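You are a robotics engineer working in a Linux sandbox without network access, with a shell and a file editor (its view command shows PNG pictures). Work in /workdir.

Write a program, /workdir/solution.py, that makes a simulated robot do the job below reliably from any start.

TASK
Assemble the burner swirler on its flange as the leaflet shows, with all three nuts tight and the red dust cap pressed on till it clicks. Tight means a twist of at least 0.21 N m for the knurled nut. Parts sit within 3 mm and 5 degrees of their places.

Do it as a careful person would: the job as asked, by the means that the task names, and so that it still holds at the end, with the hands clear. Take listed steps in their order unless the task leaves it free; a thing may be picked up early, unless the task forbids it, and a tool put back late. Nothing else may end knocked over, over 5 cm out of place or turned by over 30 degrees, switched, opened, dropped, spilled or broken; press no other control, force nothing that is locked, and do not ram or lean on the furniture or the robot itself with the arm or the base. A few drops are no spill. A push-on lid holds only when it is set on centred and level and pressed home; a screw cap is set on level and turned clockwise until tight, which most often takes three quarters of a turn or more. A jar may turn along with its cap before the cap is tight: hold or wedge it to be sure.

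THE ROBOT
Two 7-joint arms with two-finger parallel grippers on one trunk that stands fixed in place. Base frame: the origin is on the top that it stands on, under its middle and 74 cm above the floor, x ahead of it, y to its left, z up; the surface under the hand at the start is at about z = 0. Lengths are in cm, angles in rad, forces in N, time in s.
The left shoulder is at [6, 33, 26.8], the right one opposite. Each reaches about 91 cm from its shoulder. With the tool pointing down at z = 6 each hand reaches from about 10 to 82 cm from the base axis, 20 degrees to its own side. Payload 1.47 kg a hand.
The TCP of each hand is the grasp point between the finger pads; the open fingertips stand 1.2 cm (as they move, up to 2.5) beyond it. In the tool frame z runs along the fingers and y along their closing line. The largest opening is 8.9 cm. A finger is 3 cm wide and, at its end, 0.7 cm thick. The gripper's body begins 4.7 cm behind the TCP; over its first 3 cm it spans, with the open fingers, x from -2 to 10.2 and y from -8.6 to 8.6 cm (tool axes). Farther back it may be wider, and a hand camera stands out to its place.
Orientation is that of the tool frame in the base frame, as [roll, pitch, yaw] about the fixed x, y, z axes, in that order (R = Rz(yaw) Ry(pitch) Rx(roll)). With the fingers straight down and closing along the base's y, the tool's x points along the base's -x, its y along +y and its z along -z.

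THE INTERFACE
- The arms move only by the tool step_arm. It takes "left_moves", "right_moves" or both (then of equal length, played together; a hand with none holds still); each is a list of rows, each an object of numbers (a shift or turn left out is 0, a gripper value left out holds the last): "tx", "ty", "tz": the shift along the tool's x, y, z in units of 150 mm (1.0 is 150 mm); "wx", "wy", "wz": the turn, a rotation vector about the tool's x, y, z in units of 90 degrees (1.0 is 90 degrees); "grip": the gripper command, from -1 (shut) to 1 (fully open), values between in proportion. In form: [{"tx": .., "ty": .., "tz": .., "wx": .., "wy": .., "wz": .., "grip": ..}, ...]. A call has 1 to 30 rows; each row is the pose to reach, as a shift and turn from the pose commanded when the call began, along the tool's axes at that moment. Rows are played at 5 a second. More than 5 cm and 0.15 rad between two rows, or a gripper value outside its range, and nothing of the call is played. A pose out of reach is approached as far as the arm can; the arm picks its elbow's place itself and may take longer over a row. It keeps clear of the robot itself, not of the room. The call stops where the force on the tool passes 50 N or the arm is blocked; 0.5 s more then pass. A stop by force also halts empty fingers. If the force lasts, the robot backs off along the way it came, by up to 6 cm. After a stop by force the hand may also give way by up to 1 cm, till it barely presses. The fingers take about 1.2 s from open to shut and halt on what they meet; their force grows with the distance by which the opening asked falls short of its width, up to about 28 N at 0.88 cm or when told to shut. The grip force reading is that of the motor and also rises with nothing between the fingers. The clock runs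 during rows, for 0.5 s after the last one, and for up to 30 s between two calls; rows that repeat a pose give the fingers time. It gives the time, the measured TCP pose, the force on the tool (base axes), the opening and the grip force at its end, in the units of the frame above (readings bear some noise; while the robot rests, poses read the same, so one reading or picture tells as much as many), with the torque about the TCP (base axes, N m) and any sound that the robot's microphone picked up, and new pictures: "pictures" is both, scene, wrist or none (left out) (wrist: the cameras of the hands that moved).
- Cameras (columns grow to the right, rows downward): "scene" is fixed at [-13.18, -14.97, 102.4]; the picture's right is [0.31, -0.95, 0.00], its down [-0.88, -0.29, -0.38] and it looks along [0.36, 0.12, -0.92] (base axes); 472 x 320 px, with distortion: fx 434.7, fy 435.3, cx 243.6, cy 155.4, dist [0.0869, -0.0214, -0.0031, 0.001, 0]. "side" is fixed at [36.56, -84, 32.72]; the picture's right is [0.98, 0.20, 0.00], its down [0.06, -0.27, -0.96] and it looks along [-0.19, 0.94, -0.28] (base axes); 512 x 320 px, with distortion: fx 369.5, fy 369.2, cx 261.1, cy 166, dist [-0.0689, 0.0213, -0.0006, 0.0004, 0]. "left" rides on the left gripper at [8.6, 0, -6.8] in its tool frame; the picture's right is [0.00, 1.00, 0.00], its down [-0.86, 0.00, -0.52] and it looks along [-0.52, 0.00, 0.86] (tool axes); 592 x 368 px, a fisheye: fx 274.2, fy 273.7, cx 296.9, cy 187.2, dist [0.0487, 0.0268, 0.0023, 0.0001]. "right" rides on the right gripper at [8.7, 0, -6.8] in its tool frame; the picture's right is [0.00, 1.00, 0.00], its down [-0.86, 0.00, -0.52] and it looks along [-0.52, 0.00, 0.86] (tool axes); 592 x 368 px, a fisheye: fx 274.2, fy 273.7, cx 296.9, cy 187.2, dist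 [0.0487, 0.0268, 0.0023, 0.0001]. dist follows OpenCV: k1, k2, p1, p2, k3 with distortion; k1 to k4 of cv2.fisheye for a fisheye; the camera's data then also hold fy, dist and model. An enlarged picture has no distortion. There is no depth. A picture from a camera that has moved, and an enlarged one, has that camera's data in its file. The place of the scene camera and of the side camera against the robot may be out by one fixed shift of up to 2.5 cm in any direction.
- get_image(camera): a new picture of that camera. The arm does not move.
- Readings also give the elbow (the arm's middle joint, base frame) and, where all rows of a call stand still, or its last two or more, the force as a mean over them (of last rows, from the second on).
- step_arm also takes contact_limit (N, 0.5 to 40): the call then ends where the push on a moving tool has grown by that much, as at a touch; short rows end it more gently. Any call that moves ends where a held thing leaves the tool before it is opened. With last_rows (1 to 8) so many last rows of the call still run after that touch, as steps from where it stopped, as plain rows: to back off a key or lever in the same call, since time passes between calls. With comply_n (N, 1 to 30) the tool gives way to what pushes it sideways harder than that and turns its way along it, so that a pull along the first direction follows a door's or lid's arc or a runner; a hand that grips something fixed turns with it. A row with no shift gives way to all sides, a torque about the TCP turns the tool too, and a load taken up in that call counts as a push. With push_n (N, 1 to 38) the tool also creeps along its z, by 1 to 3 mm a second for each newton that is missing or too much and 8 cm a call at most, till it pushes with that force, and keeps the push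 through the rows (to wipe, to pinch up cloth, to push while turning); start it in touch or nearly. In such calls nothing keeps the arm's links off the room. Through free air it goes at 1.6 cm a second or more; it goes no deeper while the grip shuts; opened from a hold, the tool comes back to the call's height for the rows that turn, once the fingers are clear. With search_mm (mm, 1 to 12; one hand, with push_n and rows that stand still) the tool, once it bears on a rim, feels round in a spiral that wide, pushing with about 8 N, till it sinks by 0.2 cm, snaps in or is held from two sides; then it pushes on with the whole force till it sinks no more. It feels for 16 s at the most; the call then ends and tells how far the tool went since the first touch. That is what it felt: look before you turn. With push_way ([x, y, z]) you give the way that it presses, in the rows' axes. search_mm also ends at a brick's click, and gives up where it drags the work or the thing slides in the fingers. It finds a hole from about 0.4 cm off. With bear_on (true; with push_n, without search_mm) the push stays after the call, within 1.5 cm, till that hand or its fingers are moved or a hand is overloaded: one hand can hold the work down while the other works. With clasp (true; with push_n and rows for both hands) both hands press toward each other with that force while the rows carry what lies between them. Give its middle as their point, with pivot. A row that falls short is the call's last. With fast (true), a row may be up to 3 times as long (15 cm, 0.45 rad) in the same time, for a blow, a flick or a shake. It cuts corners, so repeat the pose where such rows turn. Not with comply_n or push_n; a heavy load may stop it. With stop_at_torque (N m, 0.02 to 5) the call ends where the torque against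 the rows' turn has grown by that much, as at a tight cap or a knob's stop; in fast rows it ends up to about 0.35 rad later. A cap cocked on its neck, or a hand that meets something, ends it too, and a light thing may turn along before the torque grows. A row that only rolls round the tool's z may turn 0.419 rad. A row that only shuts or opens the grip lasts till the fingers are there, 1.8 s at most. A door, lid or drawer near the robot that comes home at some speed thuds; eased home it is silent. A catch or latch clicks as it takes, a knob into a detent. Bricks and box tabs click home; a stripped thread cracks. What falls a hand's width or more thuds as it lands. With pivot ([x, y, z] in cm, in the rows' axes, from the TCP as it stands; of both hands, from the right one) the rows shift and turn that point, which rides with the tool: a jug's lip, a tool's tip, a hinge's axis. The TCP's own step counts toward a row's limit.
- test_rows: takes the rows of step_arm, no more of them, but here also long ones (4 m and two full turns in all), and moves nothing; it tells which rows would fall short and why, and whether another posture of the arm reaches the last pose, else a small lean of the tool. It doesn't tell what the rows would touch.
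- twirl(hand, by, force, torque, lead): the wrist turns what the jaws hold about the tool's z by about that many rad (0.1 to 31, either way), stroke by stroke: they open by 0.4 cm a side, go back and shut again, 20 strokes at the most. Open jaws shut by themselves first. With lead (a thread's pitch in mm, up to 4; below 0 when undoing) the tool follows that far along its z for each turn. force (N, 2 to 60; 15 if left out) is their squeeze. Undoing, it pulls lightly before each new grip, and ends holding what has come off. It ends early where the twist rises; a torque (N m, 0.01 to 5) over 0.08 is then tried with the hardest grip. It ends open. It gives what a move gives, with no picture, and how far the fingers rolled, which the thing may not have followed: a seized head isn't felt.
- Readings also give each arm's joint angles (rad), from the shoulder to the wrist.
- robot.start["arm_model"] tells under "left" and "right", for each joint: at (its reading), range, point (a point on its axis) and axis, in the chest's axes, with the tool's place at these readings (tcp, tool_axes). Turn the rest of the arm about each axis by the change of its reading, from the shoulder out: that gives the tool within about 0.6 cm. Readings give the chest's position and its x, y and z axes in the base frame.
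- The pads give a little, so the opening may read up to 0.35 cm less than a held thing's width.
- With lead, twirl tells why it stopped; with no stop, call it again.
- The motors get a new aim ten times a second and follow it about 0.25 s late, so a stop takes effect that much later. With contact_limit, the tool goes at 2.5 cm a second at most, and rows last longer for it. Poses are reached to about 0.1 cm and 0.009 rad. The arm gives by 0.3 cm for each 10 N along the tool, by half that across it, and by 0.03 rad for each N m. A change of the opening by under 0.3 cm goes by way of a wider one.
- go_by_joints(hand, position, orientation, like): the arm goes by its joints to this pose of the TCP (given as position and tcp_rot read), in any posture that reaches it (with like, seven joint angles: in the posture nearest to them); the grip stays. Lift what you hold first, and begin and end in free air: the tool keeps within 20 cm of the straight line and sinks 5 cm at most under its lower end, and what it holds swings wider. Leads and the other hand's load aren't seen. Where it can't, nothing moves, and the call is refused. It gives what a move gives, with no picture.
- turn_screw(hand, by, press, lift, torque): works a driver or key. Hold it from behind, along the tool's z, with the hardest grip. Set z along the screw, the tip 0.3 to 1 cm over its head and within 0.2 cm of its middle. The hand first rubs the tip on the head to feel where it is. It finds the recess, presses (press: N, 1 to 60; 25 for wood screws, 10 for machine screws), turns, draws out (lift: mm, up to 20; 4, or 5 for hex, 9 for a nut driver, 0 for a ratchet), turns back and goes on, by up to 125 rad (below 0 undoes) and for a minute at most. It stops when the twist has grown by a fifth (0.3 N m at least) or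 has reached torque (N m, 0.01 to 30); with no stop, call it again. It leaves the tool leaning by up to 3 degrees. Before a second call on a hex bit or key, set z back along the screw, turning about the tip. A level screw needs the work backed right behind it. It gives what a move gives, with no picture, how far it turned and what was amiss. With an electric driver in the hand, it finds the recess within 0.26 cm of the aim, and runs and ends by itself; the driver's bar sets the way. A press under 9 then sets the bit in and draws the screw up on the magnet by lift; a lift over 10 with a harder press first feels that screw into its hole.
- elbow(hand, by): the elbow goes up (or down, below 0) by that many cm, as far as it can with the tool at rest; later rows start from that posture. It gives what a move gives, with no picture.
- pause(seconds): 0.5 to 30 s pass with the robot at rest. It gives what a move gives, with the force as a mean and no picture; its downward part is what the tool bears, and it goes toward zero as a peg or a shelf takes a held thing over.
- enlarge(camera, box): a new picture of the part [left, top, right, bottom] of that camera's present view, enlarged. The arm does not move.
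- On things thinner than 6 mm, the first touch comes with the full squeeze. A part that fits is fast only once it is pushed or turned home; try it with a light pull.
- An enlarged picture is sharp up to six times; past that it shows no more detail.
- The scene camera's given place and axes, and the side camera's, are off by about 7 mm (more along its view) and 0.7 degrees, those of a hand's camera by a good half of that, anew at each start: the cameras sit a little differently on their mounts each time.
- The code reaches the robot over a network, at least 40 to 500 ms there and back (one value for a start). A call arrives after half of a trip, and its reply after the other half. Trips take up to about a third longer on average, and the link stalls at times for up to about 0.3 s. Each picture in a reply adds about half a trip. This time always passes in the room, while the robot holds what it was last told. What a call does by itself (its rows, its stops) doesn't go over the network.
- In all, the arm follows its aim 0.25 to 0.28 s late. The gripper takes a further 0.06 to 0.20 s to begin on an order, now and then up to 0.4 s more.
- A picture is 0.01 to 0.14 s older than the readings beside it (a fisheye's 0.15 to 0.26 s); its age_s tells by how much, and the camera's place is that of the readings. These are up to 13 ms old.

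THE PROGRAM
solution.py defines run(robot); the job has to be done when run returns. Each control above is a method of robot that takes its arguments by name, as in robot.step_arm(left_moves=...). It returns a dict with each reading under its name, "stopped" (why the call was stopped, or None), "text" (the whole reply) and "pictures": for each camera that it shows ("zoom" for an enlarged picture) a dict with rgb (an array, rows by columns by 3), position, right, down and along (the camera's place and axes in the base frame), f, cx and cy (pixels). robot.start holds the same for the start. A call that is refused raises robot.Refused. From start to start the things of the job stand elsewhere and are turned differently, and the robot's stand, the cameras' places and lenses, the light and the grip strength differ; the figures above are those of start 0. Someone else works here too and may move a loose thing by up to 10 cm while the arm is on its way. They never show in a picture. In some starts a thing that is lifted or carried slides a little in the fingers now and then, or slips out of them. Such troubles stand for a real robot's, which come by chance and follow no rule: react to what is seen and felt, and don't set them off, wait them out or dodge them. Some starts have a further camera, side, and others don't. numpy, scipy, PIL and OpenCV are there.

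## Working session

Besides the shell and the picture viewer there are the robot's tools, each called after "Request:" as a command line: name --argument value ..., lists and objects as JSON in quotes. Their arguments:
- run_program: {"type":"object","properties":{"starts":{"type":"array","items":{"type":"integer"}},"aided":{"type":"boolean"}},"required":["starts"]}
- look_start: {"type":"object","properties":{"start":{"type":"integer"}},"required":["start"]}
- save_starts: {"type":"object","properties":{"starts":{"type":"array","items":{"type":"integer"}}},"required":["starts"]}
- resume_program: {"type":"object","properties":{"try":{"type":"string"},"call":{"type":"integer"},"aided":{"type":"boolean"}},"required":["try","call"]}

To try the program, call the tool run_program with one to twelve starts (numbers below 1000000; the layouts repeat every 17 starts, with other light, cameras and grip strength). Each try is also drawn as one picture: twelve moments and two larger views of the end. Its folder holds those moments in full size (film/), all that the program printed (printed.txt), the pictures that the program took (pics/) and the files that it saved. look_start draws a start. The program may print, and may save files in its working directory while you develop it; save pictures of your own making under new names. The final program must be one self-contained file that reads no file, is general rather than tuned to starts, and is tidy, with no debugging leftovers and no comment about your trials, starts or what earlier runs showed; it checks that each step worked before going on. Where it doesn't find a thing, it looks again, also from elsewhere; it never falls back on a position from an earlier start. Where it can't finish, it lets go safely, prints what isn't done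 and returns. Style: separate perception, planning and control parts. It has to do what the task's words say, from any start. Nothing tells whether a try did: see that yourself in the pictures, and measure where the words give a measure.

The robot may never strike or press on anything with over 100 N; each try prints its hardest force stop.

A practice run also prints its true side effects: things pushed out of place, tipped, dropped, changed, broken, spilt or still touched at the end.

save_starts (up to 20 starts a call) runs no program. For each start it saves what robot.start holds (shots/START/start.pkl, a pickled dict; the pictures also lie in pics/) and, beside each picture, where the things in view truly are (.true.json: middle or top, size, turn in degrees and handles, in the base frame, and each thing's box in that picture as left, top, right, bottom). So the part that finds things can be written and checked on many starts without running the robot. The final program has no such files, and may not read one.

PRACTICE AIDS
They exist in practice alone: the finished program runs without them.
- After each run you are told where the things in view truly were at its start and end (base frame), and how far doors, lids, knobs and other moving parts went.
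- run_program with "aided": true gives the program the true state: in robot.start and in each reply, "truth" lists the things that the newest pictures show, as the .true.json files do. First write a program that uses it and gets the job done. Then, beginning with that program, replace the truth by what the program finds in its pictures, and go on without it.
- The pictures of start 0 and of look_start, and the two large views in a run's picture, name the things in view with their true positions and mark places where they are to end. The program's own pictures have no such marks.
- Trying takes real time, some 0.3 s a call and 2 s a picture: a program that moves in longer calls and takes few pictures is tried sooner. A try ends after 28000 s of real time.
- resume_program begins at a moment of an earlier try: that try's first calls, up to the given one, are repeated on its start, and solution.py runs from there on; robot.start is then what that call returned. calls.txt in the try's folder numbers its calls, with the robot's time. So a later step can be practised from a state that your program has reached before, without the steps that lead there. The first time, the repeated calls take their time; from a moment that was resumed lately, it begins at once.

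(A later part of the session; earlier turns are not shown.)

```bash
cd /workdir; wc -l src/*.py; cat src/00_head.py src/10_models.py
```

```text
  130 src/00_head.py
  390 src/10_models.py
  240 src/20_perception.py
  193 src/25_survey.py
  124 src/27_loose.py
  174 src/30_planning.py
  105 src/35_grasps.py
  213 src/40_control.py
  112 src/50_survey_moves.py
  191 src/60_skills.py
   67 src/70_job.py
 1939 total
"""Assembles the burner swirler on its flange.

Lengths are in cm, angles in rad, poses are 4x4 matrices in the base frame.
The parts of the file: geometry, models, perception, planning, control, the job.
"""
from dataclasses import dataclass, field

import cv2
import numpy as np
from scipy import ndimage
from scipy.optimize import least_squares
from scipy.sparse.csgraph import dijkstra
from scipy.spatial.transform import Rotation

HANDS = ("left", "right")
PI = np.pi
UP = np.array([0.0, 0.0, 1.0])


class Failed(Exception):
    """A step did not work; the message says what was seen or felt."""


class NoWay(Failed):
    """An arm cannot get to where it is wanted."""


class Missing(Failed):
    """A thing is not where it was last seen."""

    def __init__(self, thing):
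        super().__init__(f"the {thing.kind.name} is not where it was")
        self.thing = thing


class Askew(Failed):
    """A part that was let go does not sit in its place."""

    def __init__(self, thing):
        super().__init__(f"the {thing.kind.name} does not sit in its place")
        self.thing = thing


class Dropped(Failed):
    """A part has left the fingers; T is where it was then."""

    def __init__(self, kind, T):
        super().__init__(f"the {kind.name} has left the fingers")
        self.kind, self.T = kind, T


# ======================================================================
# Geometry
# ======================================================================

def wrap(angle):
    return (angle + PI) % (2 * PI) - PI


def unit(v):
    return v / (np.linalg.norm(v, axis=-1, keepdims=True) + 1e-12)


def about(axis, angle):
    """Rotation matrices about axis 0, 1 or 2, for one angle or an array of them."""
    angle = np.asarray(angle, float)
    i, j = (axis + 1) % 3, (axis + 2) % 3
    R = np.zeros(angle.shape + (3, 3))
    R[..., axis, axis] = 1
    R[..., i, i] = R[..., j, j] = np.cos(angle)
    R[..., j, i] = np.sin(angle)
    R[..., i, j] = -np.sin(angle)
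    return R


def pose(position=(0, 0, 0), rotation=None):
    T = np.eye(4)
    T[:3, 3] = position
    if rotation is not None:
        T[:3, :3] = rotation
    return T


def standing(x, y, z=0.0, yaw=0.0):
    return pose((x, y, z), about(2, yaw))


def twist(v):
    """The pose for a shift v[:3] and a rotation vector v[3:]."""
    return pose(v[:3], cv2.Rodrigues(np.array(v[3:6], float))[0])


def inverse(T):
    return pose(-T[:3, :3].T @ T[:3, 3], T[:3, :3].T)


def apply(T, points):
    return np.asarray(points, float) @ T[:3, :3].T + T[:3, 3]


def moved(T, shift):
    return pose(T[:3, 3] + shift, T[:3, :3])


def raised(T, height):
    return moved(T, height * UP)


def yaw_of(T):
    return np.arctan2(T[1, 0], T[0, 0])


def lean_of(T):
    """The angle between a pose's z axis and the vertical."""
    return np.arccos(np.clip(T[2, 2], -1, 1))


def apart(A, B):
    """The level distance between two poses."""
    return np.linalg.norm(A[:2, 3] - B[:2, 3])


def polar(radius, angle, z=0.0):
    angle = np.asarray(angle, float)
    return np.stack([radius * np.cos(angle), radius * np.sin(angle), z + 0 * angle], -1)


def pointing_down(heading, tilt=0.0):
    """Tool axes with the camera's side toward heading; a tilt above 0 lifts that side."""
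    return about(2, heading) @ np.diag([1.0, -1.0, -1.0]) @ about(1, tilt)


# ======================================================================
# Models: the parts as the leaflet shows them, and the robot's body
# ======================================================================

@dataclass
class Shape:
    """Points on a thing's edges, and the solids that fill it.

    Each edge row holds the point, the edge's direction and, on a curved side that only shows in outline, its normal."""
    edges: np.ndarray = field(default_factory=lambda: np.zeros((0, 3, 3)))
    drums: list = field(default_factory=list)    # (pose of the middle, radius, half height)
    blocks: list = field(default_factory=list)   # (pose of the middle, half sizes)

    @property
    def points(self):
        return self.edges[:, 0]

    def __add__(self, other):
        return Shape(np.vstack([self.edges, other.edges]), self.drums + other.drums, self.blocks + other.blocks)

    def at(self, T):
        return Shape(self.edges @ T[:3, :3].T + np.outer([1, 0, 0], T[:3, 3]),
                     [(T @ M, r, h) for M, r, h in self.drums], [(T @ M, s) for M, s in self.blocks])

    def near(self, point, reach=12.0):
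        """Its solids that come within reach of a point."""
        return Shape(drums=[solid for solid in self.drums if Shape(drums=[solid]).distance(point) < reach],
                     blocks=[solid for solid in self.blocks if Shape(blocks=[solid]).distance(point) < reach])

    def corners(self):
        """Some points that span it."""
        return self.points[~self.edges[:, 2].any(1)][::3]

    def solids(self):
        return Shape(drums=self.drums, blocks=self.blocks)

    def distance(self, points):
        """How far each point is from the solids; below 0 inside."""
        best = np.full(points.shape[:-1], 99.0)
        gaps = [np.abs(apply(inverse(M), points)) - half for M, half in self.blocks]
        for M, radius, half in self.drums:
            p = apply(inverse(M), points)
            gaps.append(np.stack([np.hypot(p[..., 0], p[..., 1]) - radius, np.abs(p[..., 2]) - half], -1))
        for gap in gaps:
            best = np.minimum(best, np.linalg.norm(np.maximum(gap, 0), axis=-1) + np.minimum(gap.max(-1), 0))
        return best

    def hides(self, points, eye, skin=0.02):
        """Whether a solid lies between each point and the eye."""
        hidden = np.zeros(len(points), bool)
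        solids = [(M, half - skin, 0) for M, half in self.blocks]
        solids += [(M, np.array([r, r, h]) - skin, r - skin) for M, r, h in self.drums]
        for M, half, radius in solids:
            p = apply(inverse(M), points)
            ray = apply(inverse(M), eye) - p + 1e-9
            a, b = (-half - p) / ray, (half - p) / ray
            enter, leave = np.minimum(a, b).max(1), np.maximum(a, b).min(1)
            if radius:
                square = (ray[:, :2] ** 2).sum(1)
                middle = -(p[:, :2] * ray[:, :2]).sum(1) / square
                chord = np.sqrt(np.maximum(middle ** 2 - ((p[:, :2] ** 2).sum(1) - radius ** 2) / square, 0))
                enter, leave = np.maximum(enter, middle - chord), np.minimum(leave, middle + chord)
            hidden |= (leave > enter) & (leave > 0) & (enter < 1)
        return hidden


def edges(points, directions, normals=0.0):
    return Shape(np.stack(np.broadcast_arrays(points, directions, normals), -2).reshape(-1, 3, 3))


def circle(radius, z, count=40):
    angles = np.arange(count) * 2 * PI / count
    return edges(polar(radius, angles, z), polar(1, angles + PI / 2))


def line(a, b, spacing=0.3):
    a, b = np.array(a, float), np.array(b, float)
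    count = max(3, int(np.linalg.norm(b - a) / spacing))
    return edges(a + (b - a) * (np.arange(count)[:, None] + 0.5) / count, unit(b - a))


FACETS = 36


def side(lower, upper):
    """The curved side between two circles, each given as (radius, z)."""
    meridian = line((lower[0], 0, lower[1]), (upper[0], 0, upper[1]), 0.25)
    meridian.edges[:, 2] = np.cross([0, 1, 0], meridian.edges[:, 1])
    return copies(meridian, around(0.0, 0, FACETS, 0.0))


def oblong(length, width, z, spacing=0.3):
    corners = [(sx * length / 2, sy * width / 2, z) for sx, sy in ((1, 1), (-1, 1), (-1, -1), (1, -1))]
    return sum((line(corners[i - 1], corners[i], spacing) for i in range(4)), Shape())


def drum(radius, bottom, top):
    return Shape(drums=[(standing(0, 0, (bottom + top) / 2), radius, (top - bottom) / 2)])


def block(length, width, bottom, top):
    return Shape(blocks=[(standing(0, 0, (bottom + top) / 2), np.array([length, width, top - bottom]) / 2)])


def board(foot, ridge, height, width):
    """A thin board that leans from x = foot on the table to x = ridge."""
    T = pose((foot, 0, 0), about(1, np.arctan2(ridge - foot, height)))
    return block(0.4, width, 0, np.hypot(ridge - foot, height)).at(T)


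def copies(shape, places):
    return sum((shape.at(T) for T in places), Shape())


@dataclass(eq=False)
class Kind:
    name: str
    shape: Shape
    radius: float           # of its outline on the table
    height: float
    width: float = 0.0      # between the pads
    waist: tuple = None     # the heights between which it is that wide
    tips: float = 0.0       # the fingertips' height over its foot when it is held
    play: float = 1.6       # how much wider than that the fingers open round it
    entry: float = 0.0      # how far over its place on the flange it starts to go in or on
    period: float = 0.0     # the turn that leaves it looking the same; 0 if it is round
    reversible: bool = False    # whether it is the same upside down
    oblong: tuple = None    # the sides of its outline on the table, unless that is round
    hole: float = 0.0       # the radius within which the table shows through it
    colour: str = None      # tells the small parts apart

    def size(self):
        """How far it reaches from its middle."""
        return np.linalg.norm(self.shape.points - self.height / 2 * UP, axis=1).max()

    def footprint(self, points):
        """How far points of the table are from where it stands; below 0 under it."""
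        if self.oblong:
            return (np.abs(points[..., :2]) - np.array(self.oblong) / 2).max(-1)
        radius = np.linalg.norm(points[..., :2], axis=-1)
        return np.where(radius < self.hole, 0.1, radius - self.radius)


def around(radius, first, count, z, turn=0.0):
    angles = np.radians(first) + np.arange(count) * 2 * PI / count
    return [standing(*polar(radius, a, z), a + np.radians(turn)) for a in angles]


SLOTS = around(5.2, 20, 9, 1.0, turn=40)
STUDS = around(8.0, 90, 3, 0.0)
POCKETS = [standing(x, 3.6 * (i - (n - 1) / 2), 1.2) for x, n in ((2.7, 5), (-2.7, 4)) for i in range(n)]

STUD = circle(0.3, 7.0, 16) + circle(0.6, 4.88, 20) + drum(0.4, 4.88, 6.85) + drum(0.6, 1.0, 4.88)
PIN = circle(0.655, 2.0, 24) + circle(0.78, 1.78, 24) + drum(0.78, 1.0, 1.78)
SLOT = oblong(3.85, 1.17, 0.62, 0.5) + oblong(3.38, 0.68, 0.48, 0.5) + block(3.8, 1.1, 0, 0.45)
FLANGE = Kind("flange", circle(9.31, 1.0, 120) + drum(9.3, 0, 0.98) + PIN + copies(STUD, STUDS) + copies(SLOT, SLOTS),
              radius=9.4, height=7.0, period=2 * PI / 3)
RACK = Kind("vane holder", oblong(11, 17.5, 1.2, 0.6) + block(11, 17.5, 0, 1.2) + copies(block(3.8, 1.1, 0, 0.8), POCKETS),
            radius=10.3, height=5.2, period=2 * PI, oblong=(11, 17.5))
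VANE_END = (line((1.53, -0.17, 4), (1.53, 0.17, 4), 0.04) + line((1.6, -0.17, 3.92), (1.6, 0.17, 3.92), 0.08)
            + line((1.57, -0.17, 0), (1.57, 0.17, 0), 0.03)
            + line((-1.5, 0.24, 4), (1.5, 0.24, 4), 0.4) + line((-1.5, 0.25, 0), (1.5, 0.25, 0), 0.4)
            + line((1.58, 0.24, 0.2), (1.58, 0.24, 3.8), 0.4) + line((1.58, -0.24, 0.2), (1.58, -0.24, 3.8), 0.4))
VANE = Kind("vane", VANE_END + VANE_END.at(standing(0, 0, 0, PI)) + block(3.08, 0.48, 0, 4.0),
            radius=1.6, height=4.0, width=0.5, waist=(0, 4.0), tips=2.0, play=1.0, entry=0.6, period=PI, reversible=True,
            colour="grey")
CONE = Kind("hub cone", circle(1.7, 0) + circle(0.85, 0, 24) + circle(1.7, 1.65) + circle(1.3, 3.15) + circle(0.85, 3.15)
            + side((1.7, 0), (1.7, 1.65)) + side((1.7, 1.65), (1.3, 3.15))
            + drum(1.7, 0, 1.65) + drum(1.45, 1.65, 2.5) + drum(1.3, 2.5, 3.15),
            radius=1.7, height=3.2, width=3.4, waist=(0, 1.65), tips=0.3, play=1.0, entry=1.0, colour="grey")
NOZZLE = Kind("nozzle", circle(0.65, 0, 24) + circle(1.0, 1.2) + circle(1.0, 2.35) + circle(0.3, 3.2, 16)
              + circle(0.13, 3.2, 12) + side((0.65, 0), (0.65, 1.2)) + side((1.0, 1.2), (1.0, 2.35))
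              + side((0.87, 2.42), (0.3, 3.2)) + drum(0.65, 0, 1.2) + drum(1.0, 1.2, 2.35) + drum(0.5, 2.35, 2.9),
              radius=1.0, height=3.2, width=2.0, waist=(1.2, 2.35), tips=1.4, play=1.2, entry=1.15, colour="brass")
LUG = circle(1.3, 0.6, 24) + circle(0.48, 0.6, 20) + drum(1.3, 0, 0.6)
COVER = Kind("cover", circle(7.1, 0.4, 90) + drum(7.1, 0, 0.4) + circle(2.17, 3.95) + circle(1.8, 3.95)
             + drum(2.17, 0.4, 3.95) + copies(LUG, STUDS),
             radius=7.1, height=3.95, width=4.34, waist=(0.6, 3.95), tips=1.2, entry=2.0, period=2 * PI / 3, hole=2.2)
NUT = Kind("nut", circle(0.85, 0, 24) + circle(0.48, 0, 16) + circle(1.36, 0.55) + circle(1.36, 1.6) + circle(0.46, 1.6, 24)
           + side((0.85, 0), (0.85, 0.55)) + side((1.36, 0.55), (1.36, 1.6)) + drum(0.85, 0, 0.55) + drum(1.36, 0.55, 1.6),
           radius=1.36, height=1.6, width=2.72, waist=(0.55, 1.6), tips=0.45, entry=0.55, colour="black")
RING = Kind("copper ring", circle(2.78, 0, 48) + circle(2.78, 0.9, 48) + circle(2.3, 0, 48) + circle(2.3, 0.9, 48)
            + side((2.78, 0), (2.78, 0.9)) + drum(2.78, 0, 0.9),
            radius=2.78, height=0.9, width=5.56, waist=(0, 0.9), tips=0.2, entry=3.5, hole=2.2, reversible=True, colour="copper")
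CAP = Kind("dust cap", circle(2.58, 0, 48) + circle(2.23, 0, 48) + circle(2.56, 1.52, 48) + side((2.58, 0), (2.58, 1.5))
           + drum(2.56, 0, 1.52),
           radius=2.58, height=1.62, width=5.16, waist=(0, 1.5), tips=0.3, entry=1.1, colour="red")
LEAFLET = Kind("leaflet", board(-9.65, 4.5, 26.5, 42) + board(9.65, 4.5, 26.5, 42),
               radius=23.2, height=26.5, oblong=(19.3, 42))
ARM_FOOT = Kind("arm's foot", drum(6.0, 0, 32), radius=6.3, height=32)
POLE_FOOT = Kind("pole's foot", drum(5.0, 0, 13), radius=5.0, height=13)

# The leaflet's steps: each part with the places of its foot in the flange's frame.
STEPS = [(VANE, SLOTS), (CONE, [standing(0, 0, 1.0)]), (NOZZLE, [standing(0, 0, 3.0)]),
         (COVER, [standing(0, 0, 4.95)]), (NUT, [raised(T, 6.45) for T in STUDS]),
         (RING, [standing(0, 0, 5.4)]), (CAP, [standing(0, 0, 7.8)])]
# What stands on the table at the start, and how many of each.
KIT = [(FLANGE, 1), (COVER, 1), (RACK, 1), (CAP, 1), (RING, 1), (NOZZLE, 1), (CONE, 1), (NUT, 3)]


@dataclass(eq=False)
class Thing:
    """Something in the room, and the parts (kind, place in its frame) that it carries."""
    kind: Kind
    T: np.ndarray
    carries: list = field(default_factory=list)

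    def shape(self):
        """Vanes have play in the flange's slots, so their edges say little about where it is."""
        return sum(((kind.shape.solids() if (self.kind, kind) == (FLANGE, VANE) else kind.shape).at(place)
                    for kind, place in self.carries), self.kind.shape)

    def solid(self):
        return self.shape().at(self.T)

    def middle(self):
        return apply(self.T, self.kind.height / 2 * UP)


@dataclass(eq=False)
class Spot:
    """Where a part stands or is to stand: a place in a thing's frame. A loose part is its own thing."""
    thing: Thing
    place: np.ndarray = field(default_factory=pose)

    def pose(self):
        return self.thing.T @ self.place


@dataclass
class Room:
    """The table, what stands in the way on it and round it, and the things of the job."""
    table: np.ndarray = None          # the pose of a corner of its top
    size: np.ndarray = None
    fixtures: Shape = field(default_factory=Shape)
    clutter: np.ndarray = None        # the distance to whatever else is on the table, on a 1 cm grid
    things: list = field(default_factory=list)

    CLUTTER_HEIGHT = 14.0

    def distance(self, points):
        """How far each point is from all that is not part of the job, less what that may be off by."""
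        best = self.fixtures.distance(points)
        if self.clutter is not None:
            p = np.moveaxis(apply(inverse(self.table), points), -1, 0)
            gap = ndimage.map_coordinates(self.clutter, p[:2], order=1, mode="nearest")
            best = np.minimum(best, np.hypot(gap, np.maximum(p[2] - self.CLUTTER_HEIGHT, 0)))
        return best - 0.8

    def mapped(self):
        return self.table is not None

    def of_kind(self, kind):
        return [thing for thing in self.things if thing.kind is kind]

    def at(self, spot):
        """The thing of a spot, and what that stands on."""
        return [thing for thing in self.things
                if thing is spot.thing or thing.kind.footprint(apply(inverse(thing.T), spot.pose()[:3, 3])) < 1.2]

    def supply(self, kind):
        """The spots of the parts of a kind that are to be fitted next: one that stands on something else goes first."""
        loose = [Spot(thing) for thing in self.of_kind(kind)]
        racked = [Spot(rack, place) for rack in self.of_kind(RACK) for held, place in rack.carries if held is kind]
        return [spot for spot in loose if len(self.at(spot)) > 1] or loose or racked

    def remove(self, spot):
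        if spot.thing.kind in (RACK, FLANGE):
            spot.thing.carries = [entry for entry in spot.thing.carries if entry[1] is not spot.place]
        else:
            self.things.remove(spot.thing)


def fingertips(opening):
    """How far the fingertips stand beyond the TCP."""
    return np.sqrt(5.5 ** 2 - (0.49 * opening - 0.8145) ** 2) - 3.004


def finger_shape(opening):
    """The fingers as the hand's camera sees them, in the tool's frame."""
    tip, side = fingertips(opening), opening / 2
    finger = (block(3.2, 0.7, tip - 4.1, tip + 0.05).at(standing(0, side + 0.42))
              + block(1.8, 0.8, tip - 4.1, tip - 0.7).at(standing(0, side + 1.1))
              + block(3.6, 3.1, -9, tip - 4.0).at(standing(0, side + 1.65)))
    return finger + finger.at(standing(0, 0, 0, PI)) + block(4.4, 10, -14, -4.7)


def hand_balls(opening):
    """Balls (x, y, z, radius) in the tool's frame that cover the hand and its camera."""
    tip, side = fingertips(opening), opening / 2
    finger = [(x, side + 0.35, tip - back, 0.42) for x in (-1.2, 0, 1.2) for back in (0.42, 2, 3.6)]
    finger += [(0, side + 0.7, tip - 1.5, 0.7), (0, side + 0.7, tip - 3, 0.7), (0, side + 1.2, tip - 5.7, 1.7),
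               (0, 0.4 * opening + 3.2, -6, 2.0), (0, 0.2 * opening + 3.3, -8, 2.2), (0, 2.4, -7.2, 2.7),
               (-4.2, 1, -9, 2.1), (-4.2, 1, -11.5, 2.1), (0, 3.8, -16, 1.9)]
    return np.vstack([finger, np.array(finger) * [1, -1, 1, 1],
                      [(0, 0, -11, 4.6), (9.2, 0, -7.8, 2.4), (5.8, 0, -10, 1.5)]])


def pole_balls():
    """Balls that cover the camera pole between the arms."""
    mast = [(-0.29 * (z - 12), 0, z, 2.3) for z in np.arange(14, 84, 3.0)]
    foot = [(*polar(2.5, a)[:2], z, 2.7) for a in np.arange(8) * PI / 4 for z in (2, 6)]
    return np.array(mast + foot + [(x, 0, 11, 3.2 if x < -5 else 2.6) for x in np.arange(-8.5, 8, 2.6)])


class Arm:
    """Kinematics of one arm, and the balls that cover its links."""

    UPPER = np.array([5.25, 0, 29.3])
    FORE = np.array([7.75, 0, -34.25])
    WRIST = np.array([7.6, 0, -24.68])
    FLIP = np.diag([1.0, -1.0, -1.0])
    # link, middle in the right arm's link frame (the left arm mirrors it), radius
    BALLS = [
        (2, (0, 0, 0), 5.6), (2, (0, 6.8, 0), 5.2), (2, (0, 7.0, 6), 4.6), (2, (0, 4.0, 11), 5.2),
        (2, (0, 0, 14.5), 5.0), (3, (0, 0, 20), 4.9), (3, (2.5, 0, 25), 5.2), (3, (5.25, 0, 29.3), 5.3),
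        (3, (5.25, -4, 29.3), 5.0),
        (4, (0, -6.3, 0), 4.8), (4, (4.0, -6.0, -5), 4.6), (4, (7.75, -3.5, -10), 4.8), (4, (7.75, 0, -14), 4.6),
        (5, (0, 0, 16), 4.3), (5, (0, -3.5, 11.5), 4.0), (5, (0, -6.5, 6), 3.6), (5, (0, -5.5, 0), 4.4),
        (6, (0, 0, 0), 5.2), (6, (4, 0, 0), 4.8), (6, (7.6, 0, 0.5), 4.6), (6, (7.6, 0, -4), 4.4),
        (6, (7.6, 0, -8), 4.4), (6, (7.6, 0, -12), 4.4),
    ]

    def __init__(self, model, chest):
        self.shoulder = np.array(chest, float) + model["point"][0]
        self.signs = np.array([np.sign(model["axis"][0][2]), 1] * 4)[:7]
        self.limits = np.array(model["range"]) + [0.1, -0.1]
        self.links = np.array([ball[0] for ball in self.BALLS])
        self.radii = np.array([ball[2] for ball in self.BALLS])
        column = [(0, 0, z, 5.2) for z in (5, 9, 13, 17, 21)] + [(-7.5, 0, 3, 2.8)]
        column += [(*polar(5.3, a)[:2], 0.3, 1.2) for a in np.arange(14) * PI / 7]
        self.column = np.array(column) + [*self.shoulder[:2], 0, 0]
        self.core = np.vstack([self.column, [*self.shoulder, 7.0], [*self.shoulder + 9 * UP, 6.0]])

    def frames(self, q):
        """The axes and the origin of links 2 to 7 for joint angles of shape (n, 7)."""
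        q = np.atleast_2d(q) * self.signs
        R2 = about(2, q[:, 0]) @ about(1, q[:, 1])
        R3 = R2 @ about(2, q[:, 2])
        R4 = R3 @ about(1, q[:, 3] - PI)
        R5 = R4 @ about(2, -q[:, 4])
        R6 = R5 @ about(1, q[:, 5])
        shoulder = np.tile(self.shoulder, (len(q), 1))
        elbow = shoulder + R3 @ self.UPPER
        wrist = elbow + R4 @ self.FORE
        tool = R6 @ about(2, -q[:, 6]) @ self.FLIP
        return {2: (R2, shoulder), 3: (R3, shoulder), 4: (R4, elbow), 5: (R5, wrist),
                6: (R6, wrist), 7: (tool, wrist + R6 @ self.WRIST)}

    def upright(self, azimuth, lean, bend, roll):
        """The posture with the arm in one vertical plane and the tool pointing down."""
        return np.array([azimuth * self.signs[0], lean, 0, bend, 0, PI - bend - lean, roll])

    def tool(self, q):
        R, p = self.frames(q)[7]
        return pose(p[0], R[0])

    def balls(self, frames):
        return np.stack([frames[link][1] + frames[link][0] @ (np.array(middle) * [1, self.signs[0], 1])
                         for link, middle, _ in self.BALLS], 1)

    def postures(self, T, rolls):
        """Two elbow-up postures that reach T for each angle of the last joint; nan where there is none."""
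        rolls = np.asarray(rolls, float) * self.signs[6]
        R6 = T[:3, :3] @ self.FLIP @ about(2, rolls)
        reach = T[:3, 3] - R6 @ self.WRIST - self.shoulder
        a, b = np.linalg.norm(self.UPPER), np.linalg.norm(self.FORE)
        with np.errstate(invalid="ignore", divide="ignore"):
            bend = np.arccos(((reach ** 2).sum(1) - a * a - b * b) / (2 * a * b))
            knee = bend + np.arctan2(*self.UPPER[::2]) - np.arctan2(*self.FORE[::2])
            flat = self.UPPER + about(1, knee) @ self.FORE
            slope = np.arctan2(flat[:, 0], flat[:, 2])[:, None]
            e1, hinge = unit(reach), R6[:, :, 1]
            along = (hinge * e1).sum(1, keepdims=True)
            across = hinge - along * e1
            c = -along / np.tan(knee[:, None] - slope) / np.linalg.norm(across, axis=1, keepdims=True)
            side = np.cross(e1, unit(across)) * np.sqrt(1 - c * c)
            e2 = c * unit(across) - side * np.sign(side[:, 2:])
            x3 = np.sin(slope) * e1 + np.cos(slope) * e2
            z3 = np.cos(slope) * e1 - np.sin(slope) * e2
            R3 = np.stack([x3, np.cross(z3, x3), z3], -1)
            M = (R3 @ about(1, knee)).transpose(0, 2, 1) @ R6
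            outer = [knee + PI, np.arctan2(M[:, 0, 1], M[:, 1, 1]), np.arctan2(-M[:, 2, 0], M[:, 2, 2]), rolls]
            q = np.vstack([np.stack([np.arctan2(s * z3[:, 1], s * z3[:, 0]), s * np.arccos(z3[:, 2]),
                                     np.arctan2(s * R3[:, 2, 1], -s * R3[:, 2, 0])] + outer, 1)
                           for s in (1, -1)]) * self.signs
            q[~((q > self.limits[:, 0]) & (q < self.limits[:, 1])).all(1)] = np.nan
        return q
```

```bash
cd /workdir; cat src/20_perception.py src/27_loose.py
```

```text
# ======================================================================
# Perception, close up: a thing's pose from its edges
# ======================================================================

class Camera:
    """A hand's camera: its lens, and its pose in the tool's frame."""

    def __init__(self, picture, tool):
        axes = np.stack([picture["right"], picture["down"], picture["along"]], 1)
        self.mount = inverse(tool) @ pose(picture["position"], Rotation.from_matrix(axes).as_matrix())
        self.lens = Lens(picture)
        self.blue = None    # how blue the table looks to it


class Lens:
    def __init__(self, picture):
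        self.focal = np.array([picture["f"], picture.get("fy", picture["f"])], float)
        self.middle = np.array([picture["cx"], picture["cy"]], float)
        self.size = np.array(picture["rgb"].shape[1::-1])
        self.fisheye = picture["dist"] if picture.get("model") == "fisheye" else None

    def project(self, points):
        """The pixels of points in the camera's frame."""
        flat, depth = points[..., :2], points[..., 2:]
        if self.fisheye is None:
            return self.middle + self.focal * flat / np.maximum(depth, 1e-3)
        angle = np.arctan2(np.linalg.norm(flat, axis=-1, keepdims=True), depth)
        bent = angle * np.polyval([*self.fisheye[::-1], 1], angle ** 2)
        return self.middle + self.focal * unit(flat) * bent

    def shows(self, points, border=3):
        pixels = self.project(points)
        return (((pixels > border) & (pixels < self.size - 1 - border)).all(-1)
                & (points[..., 2] > 0.37 * np.linalg.norm(points, axis=-1)))


class View:
    """A picture from a hand's camera, the state of that hand, and balls that cover the robot."""

    def __init__(self, picture, camera, tool, opening, robot=None):
        self.camera, self.tool, self.opening, self.robot = camera, tool, opening, robot
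        self.lens = Lens(picture)
        self.rgb = np.asarray(picture["rgb"], np.float32)
        self.pixels_per_mrad = self.lens.focal[0] / 1000
        self.fingers = finger_shape(opening).at(tool)
        self.smoothed = {}

    def eye(self):
        return self.tool @ self.camera.mount

    def pixels(self, points):
        return self.lens.project(apply(inverse(self.eye()), points))

    def shows(self, points):
        return self.lens.shows(apply(inverse(self.eye()), points))

    def tones(self, blur):
        """The picture smoothed by blur pixels, on a scale that does justice to dark things."""
        if blur not in self.smoothed:
            self.smoothed[blur] = np.sqrt(cv2.GaussianBlur(self.rgb, (0, 0), blur) + 8)
        return self.smoothed[blur]

    def grain(self, blur):
        """The direction of the picture's edges, doubled; of length 1 at a clear edge."""
        dy, dx = np.gradient(self.tones(blur) * float(blur), axis=(0, 1))
        xx, yy, xy = (dx * dx).sum(2), (dy * dy).sum(2), (dx * dy).sum(2)
        energy = np.sqrt(xx + yy) + 1e-6
        return np.dstack([xx - yy, 2 * xy]) / (energy * (energy + 0.25))[..., None]


def doubled(directions):
    """Directions in a picture with their angle doubled, so that opposite ones are the same."""
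    x, y = directions[..., 0], directions[..., 1]
    return np.stack([x * x - y * y, 2 * x * y], -1)


def sample(image, pixels):
    flat = np.clip(pixels.reshape(-1, 2), -9, 9999).astype(np.float32)
    padded = np.vstack([flat, np.zeros((-len(flat) % 1024, 2), np.float32)]).reshape(-1, 1024, 2)
    values = cv2.remap(image, padded, None, cv2.INTER_LINEAR, borderMode=cv2.BORDER_REPLICATE)
    return values.reshape(-1, *image.shape[2:])[:len(flat)].reshape(pixels.shape[:-1] + image.shape[2:])


class Outline:
    """The edges of a shape that a view shows when the shape is near the pose T."""

    def __init__(self, view, shape, T, screens=None, focus=None):
        """screens: solids that may hide it; focus: the point in its frame round which edges count most."""
        world, eye = shape.at(T), view.eye()[:3, 3]
        seen = np.abs((world.edges[:, 2] * unit(eye - world.points)).sum(1)) < PI / FACETS
        seen[seen] = view.shows(world.points[seen])
        seen[seen] = ~(world + view.fingers + (screens or Shape())).hides(world.points[seen], eye)
        self.view, self.points, self.tangents = view, shape.points[seen], shape.edges[seen, 1]
        self.weights = np.ones(len(self.points))
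        if focus is not None:
            self.weights = 0.1 + 1 / (1 + (np.linalg.norm(self.points - focus, axis=1) / 3) ** 4)

    def project(self, to_camera):
        """Pixels and normals of the edge points, for one pose in the camera's frame or a stack of them."""
        R, p = np.swapaxes(to_camera[..., :3, :3], -1, -2), to_camera[..., None, :3, 3]
        pixels = self.view.lens.project(self.points @ R + p)
        along = unit(self.view.lens.project((self.points + 0.02 * self.tangents) @ R + p) - pixels)
        return pixels, along[..., ::-1] * [-1, 1]

    def scores(self, poses, tolerance):
        """How well the picture's edges run along the outline at each of poses, give or take tolerance cm."""
        view = self.view
        to_camera = inverse(view.eye()) @ poses
        pixels_per_cm = view.lens.focal[0] / np.linalg.norm(to_camera[:, :3, 3].mean(0))
        grain = view.grain(round(max(0.7, 0.6 * tolerance * pixels_per_cm), 1))
        scores = []
        for chunk in np.array_split(to_camera, 1 + len(poses) // 400):
            pixels, normals = self.project(chunk)
            scores.append((sample(grain, pixels) * doubled(normals)).sum(-1) @ self.weights / (self.weights.sum() + 1e-9))
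        return np.concatenate(scores)

    def edges(self, to_camera, reach):
        """The strongest edge within reach mrad of each point: its pixel, the normal, whether there is one."""
        pixels, normals = self.project(to_camera)
        reach = max(2.0, reach * self.view.pixels_per_mrad)
        steps = np.arange(-reach - 1, reach + 1.01, 0.5)
        tones = sample(self.view.tones(1.0), pixels[:, None] + normals[:, None] * steps[:, None])
        slope = np.linalg.norm(tones[:, 2:] - tones[:, :-2], axis=2)
        before, here, after = slope[:, :-2], slope[:, 1:-1], slope[:, 2:]
        merit = np.sqrt(here) * (here >= before) * (here >= after) * np.exp(-0.8 * (steps[2:-2] / reach) ** 2)
        rows, best = np.arange(len(pixels)), merit.argmax(1)
        a, b, c = before[rows, best], here[rows, best], after[rows, best]
        offset = steps[2:-2][best] + 0.25 * (a - c) / np.minimum(a - 2 * b + c, -1e-6)
        return pixels + normals * offset[:, None], normals, (merit.max(1) > 0) & (b > 0.1)


def align(outlines, to_camera, spread, reaches, start=0.0):
    """The numbers x, each about 0 give or take its spread, that lay the outlines on their pictures' edges.

    to_camera(x, outline) is the outline's pose in its camera's frame.
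    Returns x, and for each outline which of its points then lie on an edge."""
    spread = np.array(spread, float)
    x = np.zeros(len(spread)) + start
    weights = np.concatenate([outline.weights for outline in outlines])
    for reach in reaches:
        edges = [outline.edges(to_camera(x, outline), reach) for outline in outlines]
        found = np.concatenate([edge[2] for edge in edges])

        def misses(y):
            return np.concatenate([
                ((o.view.lens.project(apply(to_camera(y, o), o.points)) - pixels) * normals).sum(1) / o.view.pixels_per_mrad
                for o, (pixels, normals, _) in zip(outlines, edges)])

        slopes = np.stack([misses(x + d) - misses(x) for d in np.diag(spread * 1e-3)], 1) * 1e3
        for _ in range(4):
            miss = misses(x)
            trust = 0.1 * weights * found / (1 + (miss / max(1.0, reach / 4)) ** 2)
            x -= spread * np.linalg.solve(slopes.T @ (trust[:, None] * slopes) + np.eye(len(x)),
                                          slopes.T @ (trust * miss) + x / spread)
    hits = np.split(found & (np.abs(misses(x)) < 3.5), np.cumsum([len(o.points) for o in outlines])[:-1])
    return x, hits


def span(reach, step):
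    count = int(np.ceil(reach / step))
    return np.arange(-count, count + 1) * step


def locate(view, shape, T, reach, turn=0.0, screens=None, focus=None):
    """The pose of an upright shape within reach cm and turn rad of T, and the share of its edges that were seen."""
    size = np.linalg.norm(shape.points[:, :2], axis=1).max()
    turns = turn > 0
    while True:
        outline = Outline(view, shape, T, screens, focus)
        if len(outline.points) < 12:
            return T, 0.0
        if reach < 0.15:
            break
        step = min(0.3, max(0.08, reach / 6))
        poses = np.array([moved(T, (dx, dy, 0)) @ standing(0, 0, 0, yaw) for dx in span(reach, step)
                          for dy in span(reach, step) for yaw in span(turn, 1.5 * step / size)])
        T = poses[outline.scores(poses, step).argmax()]
        reach, turn = 1.2 * step, min(turn, 1.8 * step / size)

    def placed(x):
        return moved(T, (x[0], x[1], 0)) @ standing(0, 0, 0, x[2] * turns)

    to_camera = inverse(view.eye())
    x, (hits,) = align([outline], lambda x, _: to_camera @ placed(x), (0.3, 0.3, 0.05), (12, 8, 5, 4))
    return placed(x), np.average(hits, weights=outline.weights)


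def locate_freely(view, shape, T, heights, play, screens=None):
    """Like locate, for a part whose height may be off T's by anything within heights.

    It is expected to have shifted level by about play cm, and to have tipped by half as many rad."""
    across = view.tool[:3, 1]
    pivot = standing(*apply(T, shape.points).mean(0), np.arctan2(-across[0], across[1]))
    spread = np.array([play, play, 0.5, play / 2, play / 2, 0.02])

    def placed(x):
        return pivot @ twist(x) @ inverse(pivot) @ T

    grid = np.array([(dx, 0, dz, 0, pitch, 0) for dx in span(0.4, 0.1) for dz in np.arange(*heights, 0.1)
                     for pitch in span(0.3, 0.05)])
    scores = Outline(view, shape, T, screens).scores(np.array([placed(x) for x in grid]), 0.1)
    merits = scores / max(scores.max(), 0.01) - 0.02 * np.linalg.norm(grid / spread, axis=1)
    to_camera, fits = inverse(view.eye()), []
    for start in (np.zeros(6), *grid[np.argsort(-merits)[:4]]):
        x, (hits,) = align([Outline(view, shape, placed(start), screens)], lambda x, _: to_camera @ placed(x),
                           spread, (12, 8, 5, 4), start)
        fits.append((hits.mean() - 0.03 * np.linalg.norm(x / spread), placed(x), hits.mean()))
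    return max(fits, key=lambda fit: fit[0])[1:]


def calibrate(camera, views, kind, T, reach):
    """Corrects the camera's mount from views of one thing; returns that thing's pose and the share of edges seen."""
    shape, spread = kind.shape, np.array([0.5] * 3 + [0.01] * 3 + [1, 1, 0.05])
    T = max((locate(view, shape, T, reach, kind.period / 2) for view in views[:3]), key=lambda fit: fit[1])[0]

    def shown(view):
        """The pixels of the thing as one view shows it."""
        near, to_camera = locate(view, shape, T, 1.6 * reach, 0.04)[0], inverse(view.eye())
        x, _ = align([Outline(view, shape, near)], lambda x, _: to_camera @ near @ twist(x),
                     [0.5, 0.5, 1, 0.01, 0.01, 0.03], (25, 16, 10, 7, 5))
        return view.pixels(apply(near @ twist(x), shape.points))

    def placed(x):
        return moved(T, (x[6], x[7], 0)) @ standing(0, 0, 0, x[8])

    def in_camera(x, view):
        return inverse(view.tool @ camera.mount @ twist(x[:6])) @ placed(x)

    def misses(x):
        return np.concatenate([x / spread] + [(view.lens.project(apply(in_camera(x, view), shape.points)) - pixels)[::10].ravel() / 4
                                              for view, pixels in zip(views, seen)])

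    seen = [shown(view) for view in views]
    x = least_squares(misses, np.zeros(9), loss="cauchy", x_scale=spread).x
    x, hits = align([Outline(view, shape, placed(x)) for view in views], lambda x, outline: in_camera(x, outline.view),
                    spread, (16, 10, 7, 5, 4, 4), x)
    camera.mount = camera.mount @ twist(x[:6])
    return placed(x), np.concatenate(hits).mean()


# ======================================================================
# Perception of a part that has fallen: it may lie anywhere, any way round
# ======================================================================

def fill(mask, view, points, value):
    if view.shows(points).any():
        cv2.fillConvexPoly(mask, cv2.convexHull(view.pixels(points).astype(np.float32)).round().astype(np.int32), value)


def covered_by(view, shape, plates=True):
    """Where a picture shows a shape's solids; without plates, not the inside of their large, flat tops."""
    mask = np.zeros(view.rgb.shape[:2], np.uint8)
    solids = [(M, circle(r, 0, 32).points, h) for M, r, h in shape.drums]
    solids += [(M, oblong(*2 * half[:2], 0, 0.2).points, half[2]) for M, half in shape.blocks]
    for M, rim, h in sorted(solids, key=lambda solid: solid[0][2, 3] + solid[2]):
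        top = apply(M, rim + h * UP)
        fill(mask, view, np.vstack([top, apply(M, rim - h * UP)]), 1)
        if not plates and np.abs(rim[:, :2]).max(0).min() > 4 and h < 1:
            fill(mask, view, top - 0.2 * unit(top - top.mean(0)), 0)
    return cv2.dilate(mask, cv2.getStructuringElement(cv2.MORPH_ELLIPSE, (7, 7))) > 0


def new_edges(view, known, blur, rest=0.0):
    """The grain of a picture's clear edges, of which only the share rest is left where known things account for them."""
    grain = view.grain(blur)
    return grain * (grain ** 2).sum(2, keepdims=True) * np.where(covered_by(view, known, False), rest, 1).astype(np.float32)[..., None]


def likely_places(views, room, kind, known, near):
    """Points at which several wide views show something that the known shape does not account for, likeliest first."""
    cells = np.stack(np.meshgrid(*[np.arange(0, length, 0.7) for length in room.size], np.arange(0.4, 8.5, 0.8)), -1)
    cells = apply(room.table, cells[(cells[..., 2] < 2.7) | (known.distance(apply(room.table, cells[:, :, :1])) < 2)])
    cells = cells[(known.distance(cells) > 0.1) & (room.distance(cells) > -0.6)]
    total, count = np.zeros(len(cells)), np.zeros(len(cells))
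    for view in views:
        free = unscreened(view) & ~covered_by(view, view.fingers)
        strength = np.linalg.norm(new_edges(view, known, 0.8, 0.1), axis=2) * free
        blur = 0.45 * kind.size() * view.lens.focal[0] / view.eye()[2, 3]
        shown = view.shows(cells)
        shown[shown] = ~room.fixtures.hides(cells[shown], view.eye()[:3, 3])
        strength, seen = sample(cv2.GaussianBlur(np.dstack([strength, free]).astype(np.float32), (0, 0), blur), view.pixels(cells[shown])).T
        total[shown] += seen ** 2 * np.log(strength + 0.003)
        count[shown] += seen ** 2
    score = np.exp((total + 0.7 * np.log(0.005)) / (count + 0.7))
    score /= 1 + (np.linalg.norm((cells - near)[:, :2], axis=1) / 20) ** 2
    while score.max() > 0.004:
        best = cells[score.argmax()]
        yield best, score.max()
        score[np.linalg.norm((cells - best)[:, :2], axis=1) < kind.size() + 1] = 0


def attitudes(kind):
    """Rotations that cover the ways in which a part can come to rest."""
    step = min(0.26 if kind.period else 0.2, 0.7 / kind.size())
    steepest = 0.2 if kind is COVER else PI / 2 if kind.reversible else PI
    for lean in np.linspace(0, steepest, int(steepest / step) + 1):
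        for azimuth in np.linspace(0, 2 * PI, max(1, int(2 * PI * np.sin(lean) / step)), endpoint=False):
            for spin in np.arange(0, kind.period or step, step):
                yield about(2, azimuth) @ about(1, lean) @ about(2, spin - azimuth)


def rough_poses(views, kind, middle, reach, known):
    """Poses, best first, of a part whose middle is within a few cm of middle, from close views."""
    cell = np.clip(0.08 * kind.size(), 0.12, 0.3)
    half = int(1.25 * kind.size() / cell) + 1
    cells = middle + np.stack(np.meshgrid(*[span(reach, 1.1 * cell)] * 3), -1).reshape(-1, 3)
    cells = cells[(cells[:, 2] > 0) & (known.distance(cells) > 0.1)]
    maps = []
    for view in views:
        scale = cell * view.lens.focal[0] / np.linalg.norm(view.eye()[:3, 3] - middle)
        grain = cv2.GaussianBlur(new_edges(view, known, max(0.7, 0.12 * scale), 0.3), (0, 0), 0.7 * scale)
        grain = cv2.resize(grain, None, fx=1 / scale, fy=1 / scale, interpolation=cv2.INTER_AREA)
        grain /= np.linalg.norm(grain, axis=2, keepdims=True) + 0.1
        index = np.clip((view.pixels(cells) / scale).astype(int), 0, np.array(grain.shape[1::-1]) - 1)
        maps.append((view, scale, np.pad(grain, ((half, half), (half, half), (0, 0))), index[:, 1], index[:, 0]))
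    ranked = []
    for R in attitudes(kind):
        T, scores = pose(middle - R @ (kind.height / 2 * UP), R), 0
        for view, scale, grain, rows, columns in maps:
            pixels, normals = Outline(view, kind.shape, T).project(inverse(view.eye()) @ T)
            spots = np.clip(((pixels - view.pixels(middle)) / scale).round().astype(int) + half, 0, 2 * half)
            template = np.zeros((2 * half + 1, 2 * half + 1, 2), np.float32)
            np.add.at(template, (spots[:, 1], spots[:, 0]), doubled(normals))
            length = np.linalg.norm(template, axis=2, keepdims=True)
            template /= np.maximum(length, 1) * (np.minimum(length, 1).sum() + 10)
            scores = scores + cv2.matchTemplate(grain, template, cv2.TM_CCORR)[rows, columns]
        scores[cells[:, 2] - middle[2] + apply(T, kind.shape.points)[:, 2].min() < -0.5] = 0
        ranked.append((scores.max(), moved(T, cells[scores.argmax()] - middle)))
    return [T for _, T in sorted(ranked, key=lambda entry: -entry[0])]


def settle_pose(views, kind, T, known):
    """A part's pose near T that fits close views; and which points of its outlines then lie on an edge."""
    for reaches in ((16, 12, 9), (9, 7, 5, 4)):
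        pivot = pose(apply(T, kind.height / 2 * UP))

        def placed(x):
            return pivot @ twist(x) @ inverse(pivot) @ T

        x, hits = align([Outline(view, kind.shape, T, known) for view in views],
                        lambda x, outline: inverse(outline.view.eye()) @ placed(x), [0.4] * 3 + [0.2] * 3, reaches)
        T = placed(x)
    return T, np.concatenate(hits)


def locate_anyhow(views, kind, middle, reach, known):
    """The pose of a part whose middle is within a few cm of middle, and the share of its edges that close views show."""
    known, fits = known.near(middle), [(0.0, 0.0, pose(middle))]
    body = kind.shape.corners()

    def depth(T):
        points = apply(T, (body + 0.0))
        return -min(known.distance(points).min(), points[:, 2].min())

    for T in [T for T in rough_poses(views, kind, middle, reach, known)[:80] if depth(T) < 0.75][:16]:
        T, hits = settle_pose(views, kind, T, known)
        if depth(T) < 0.5 and known.distance(apply(T, kind.height / 2 * UP)) > 0.1 and len(hits) > 15 * len(views):
            fits.append(((hits - 0.5).sum(), hits.mean(), T))
    _, quality, T = max(fits, key=lambda fit: fit[0])
    if kind.reversible and T[2, 2] < 0:
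        T = T @ pose(kind.height * UP, about(0, PI))
    return T, quality
```

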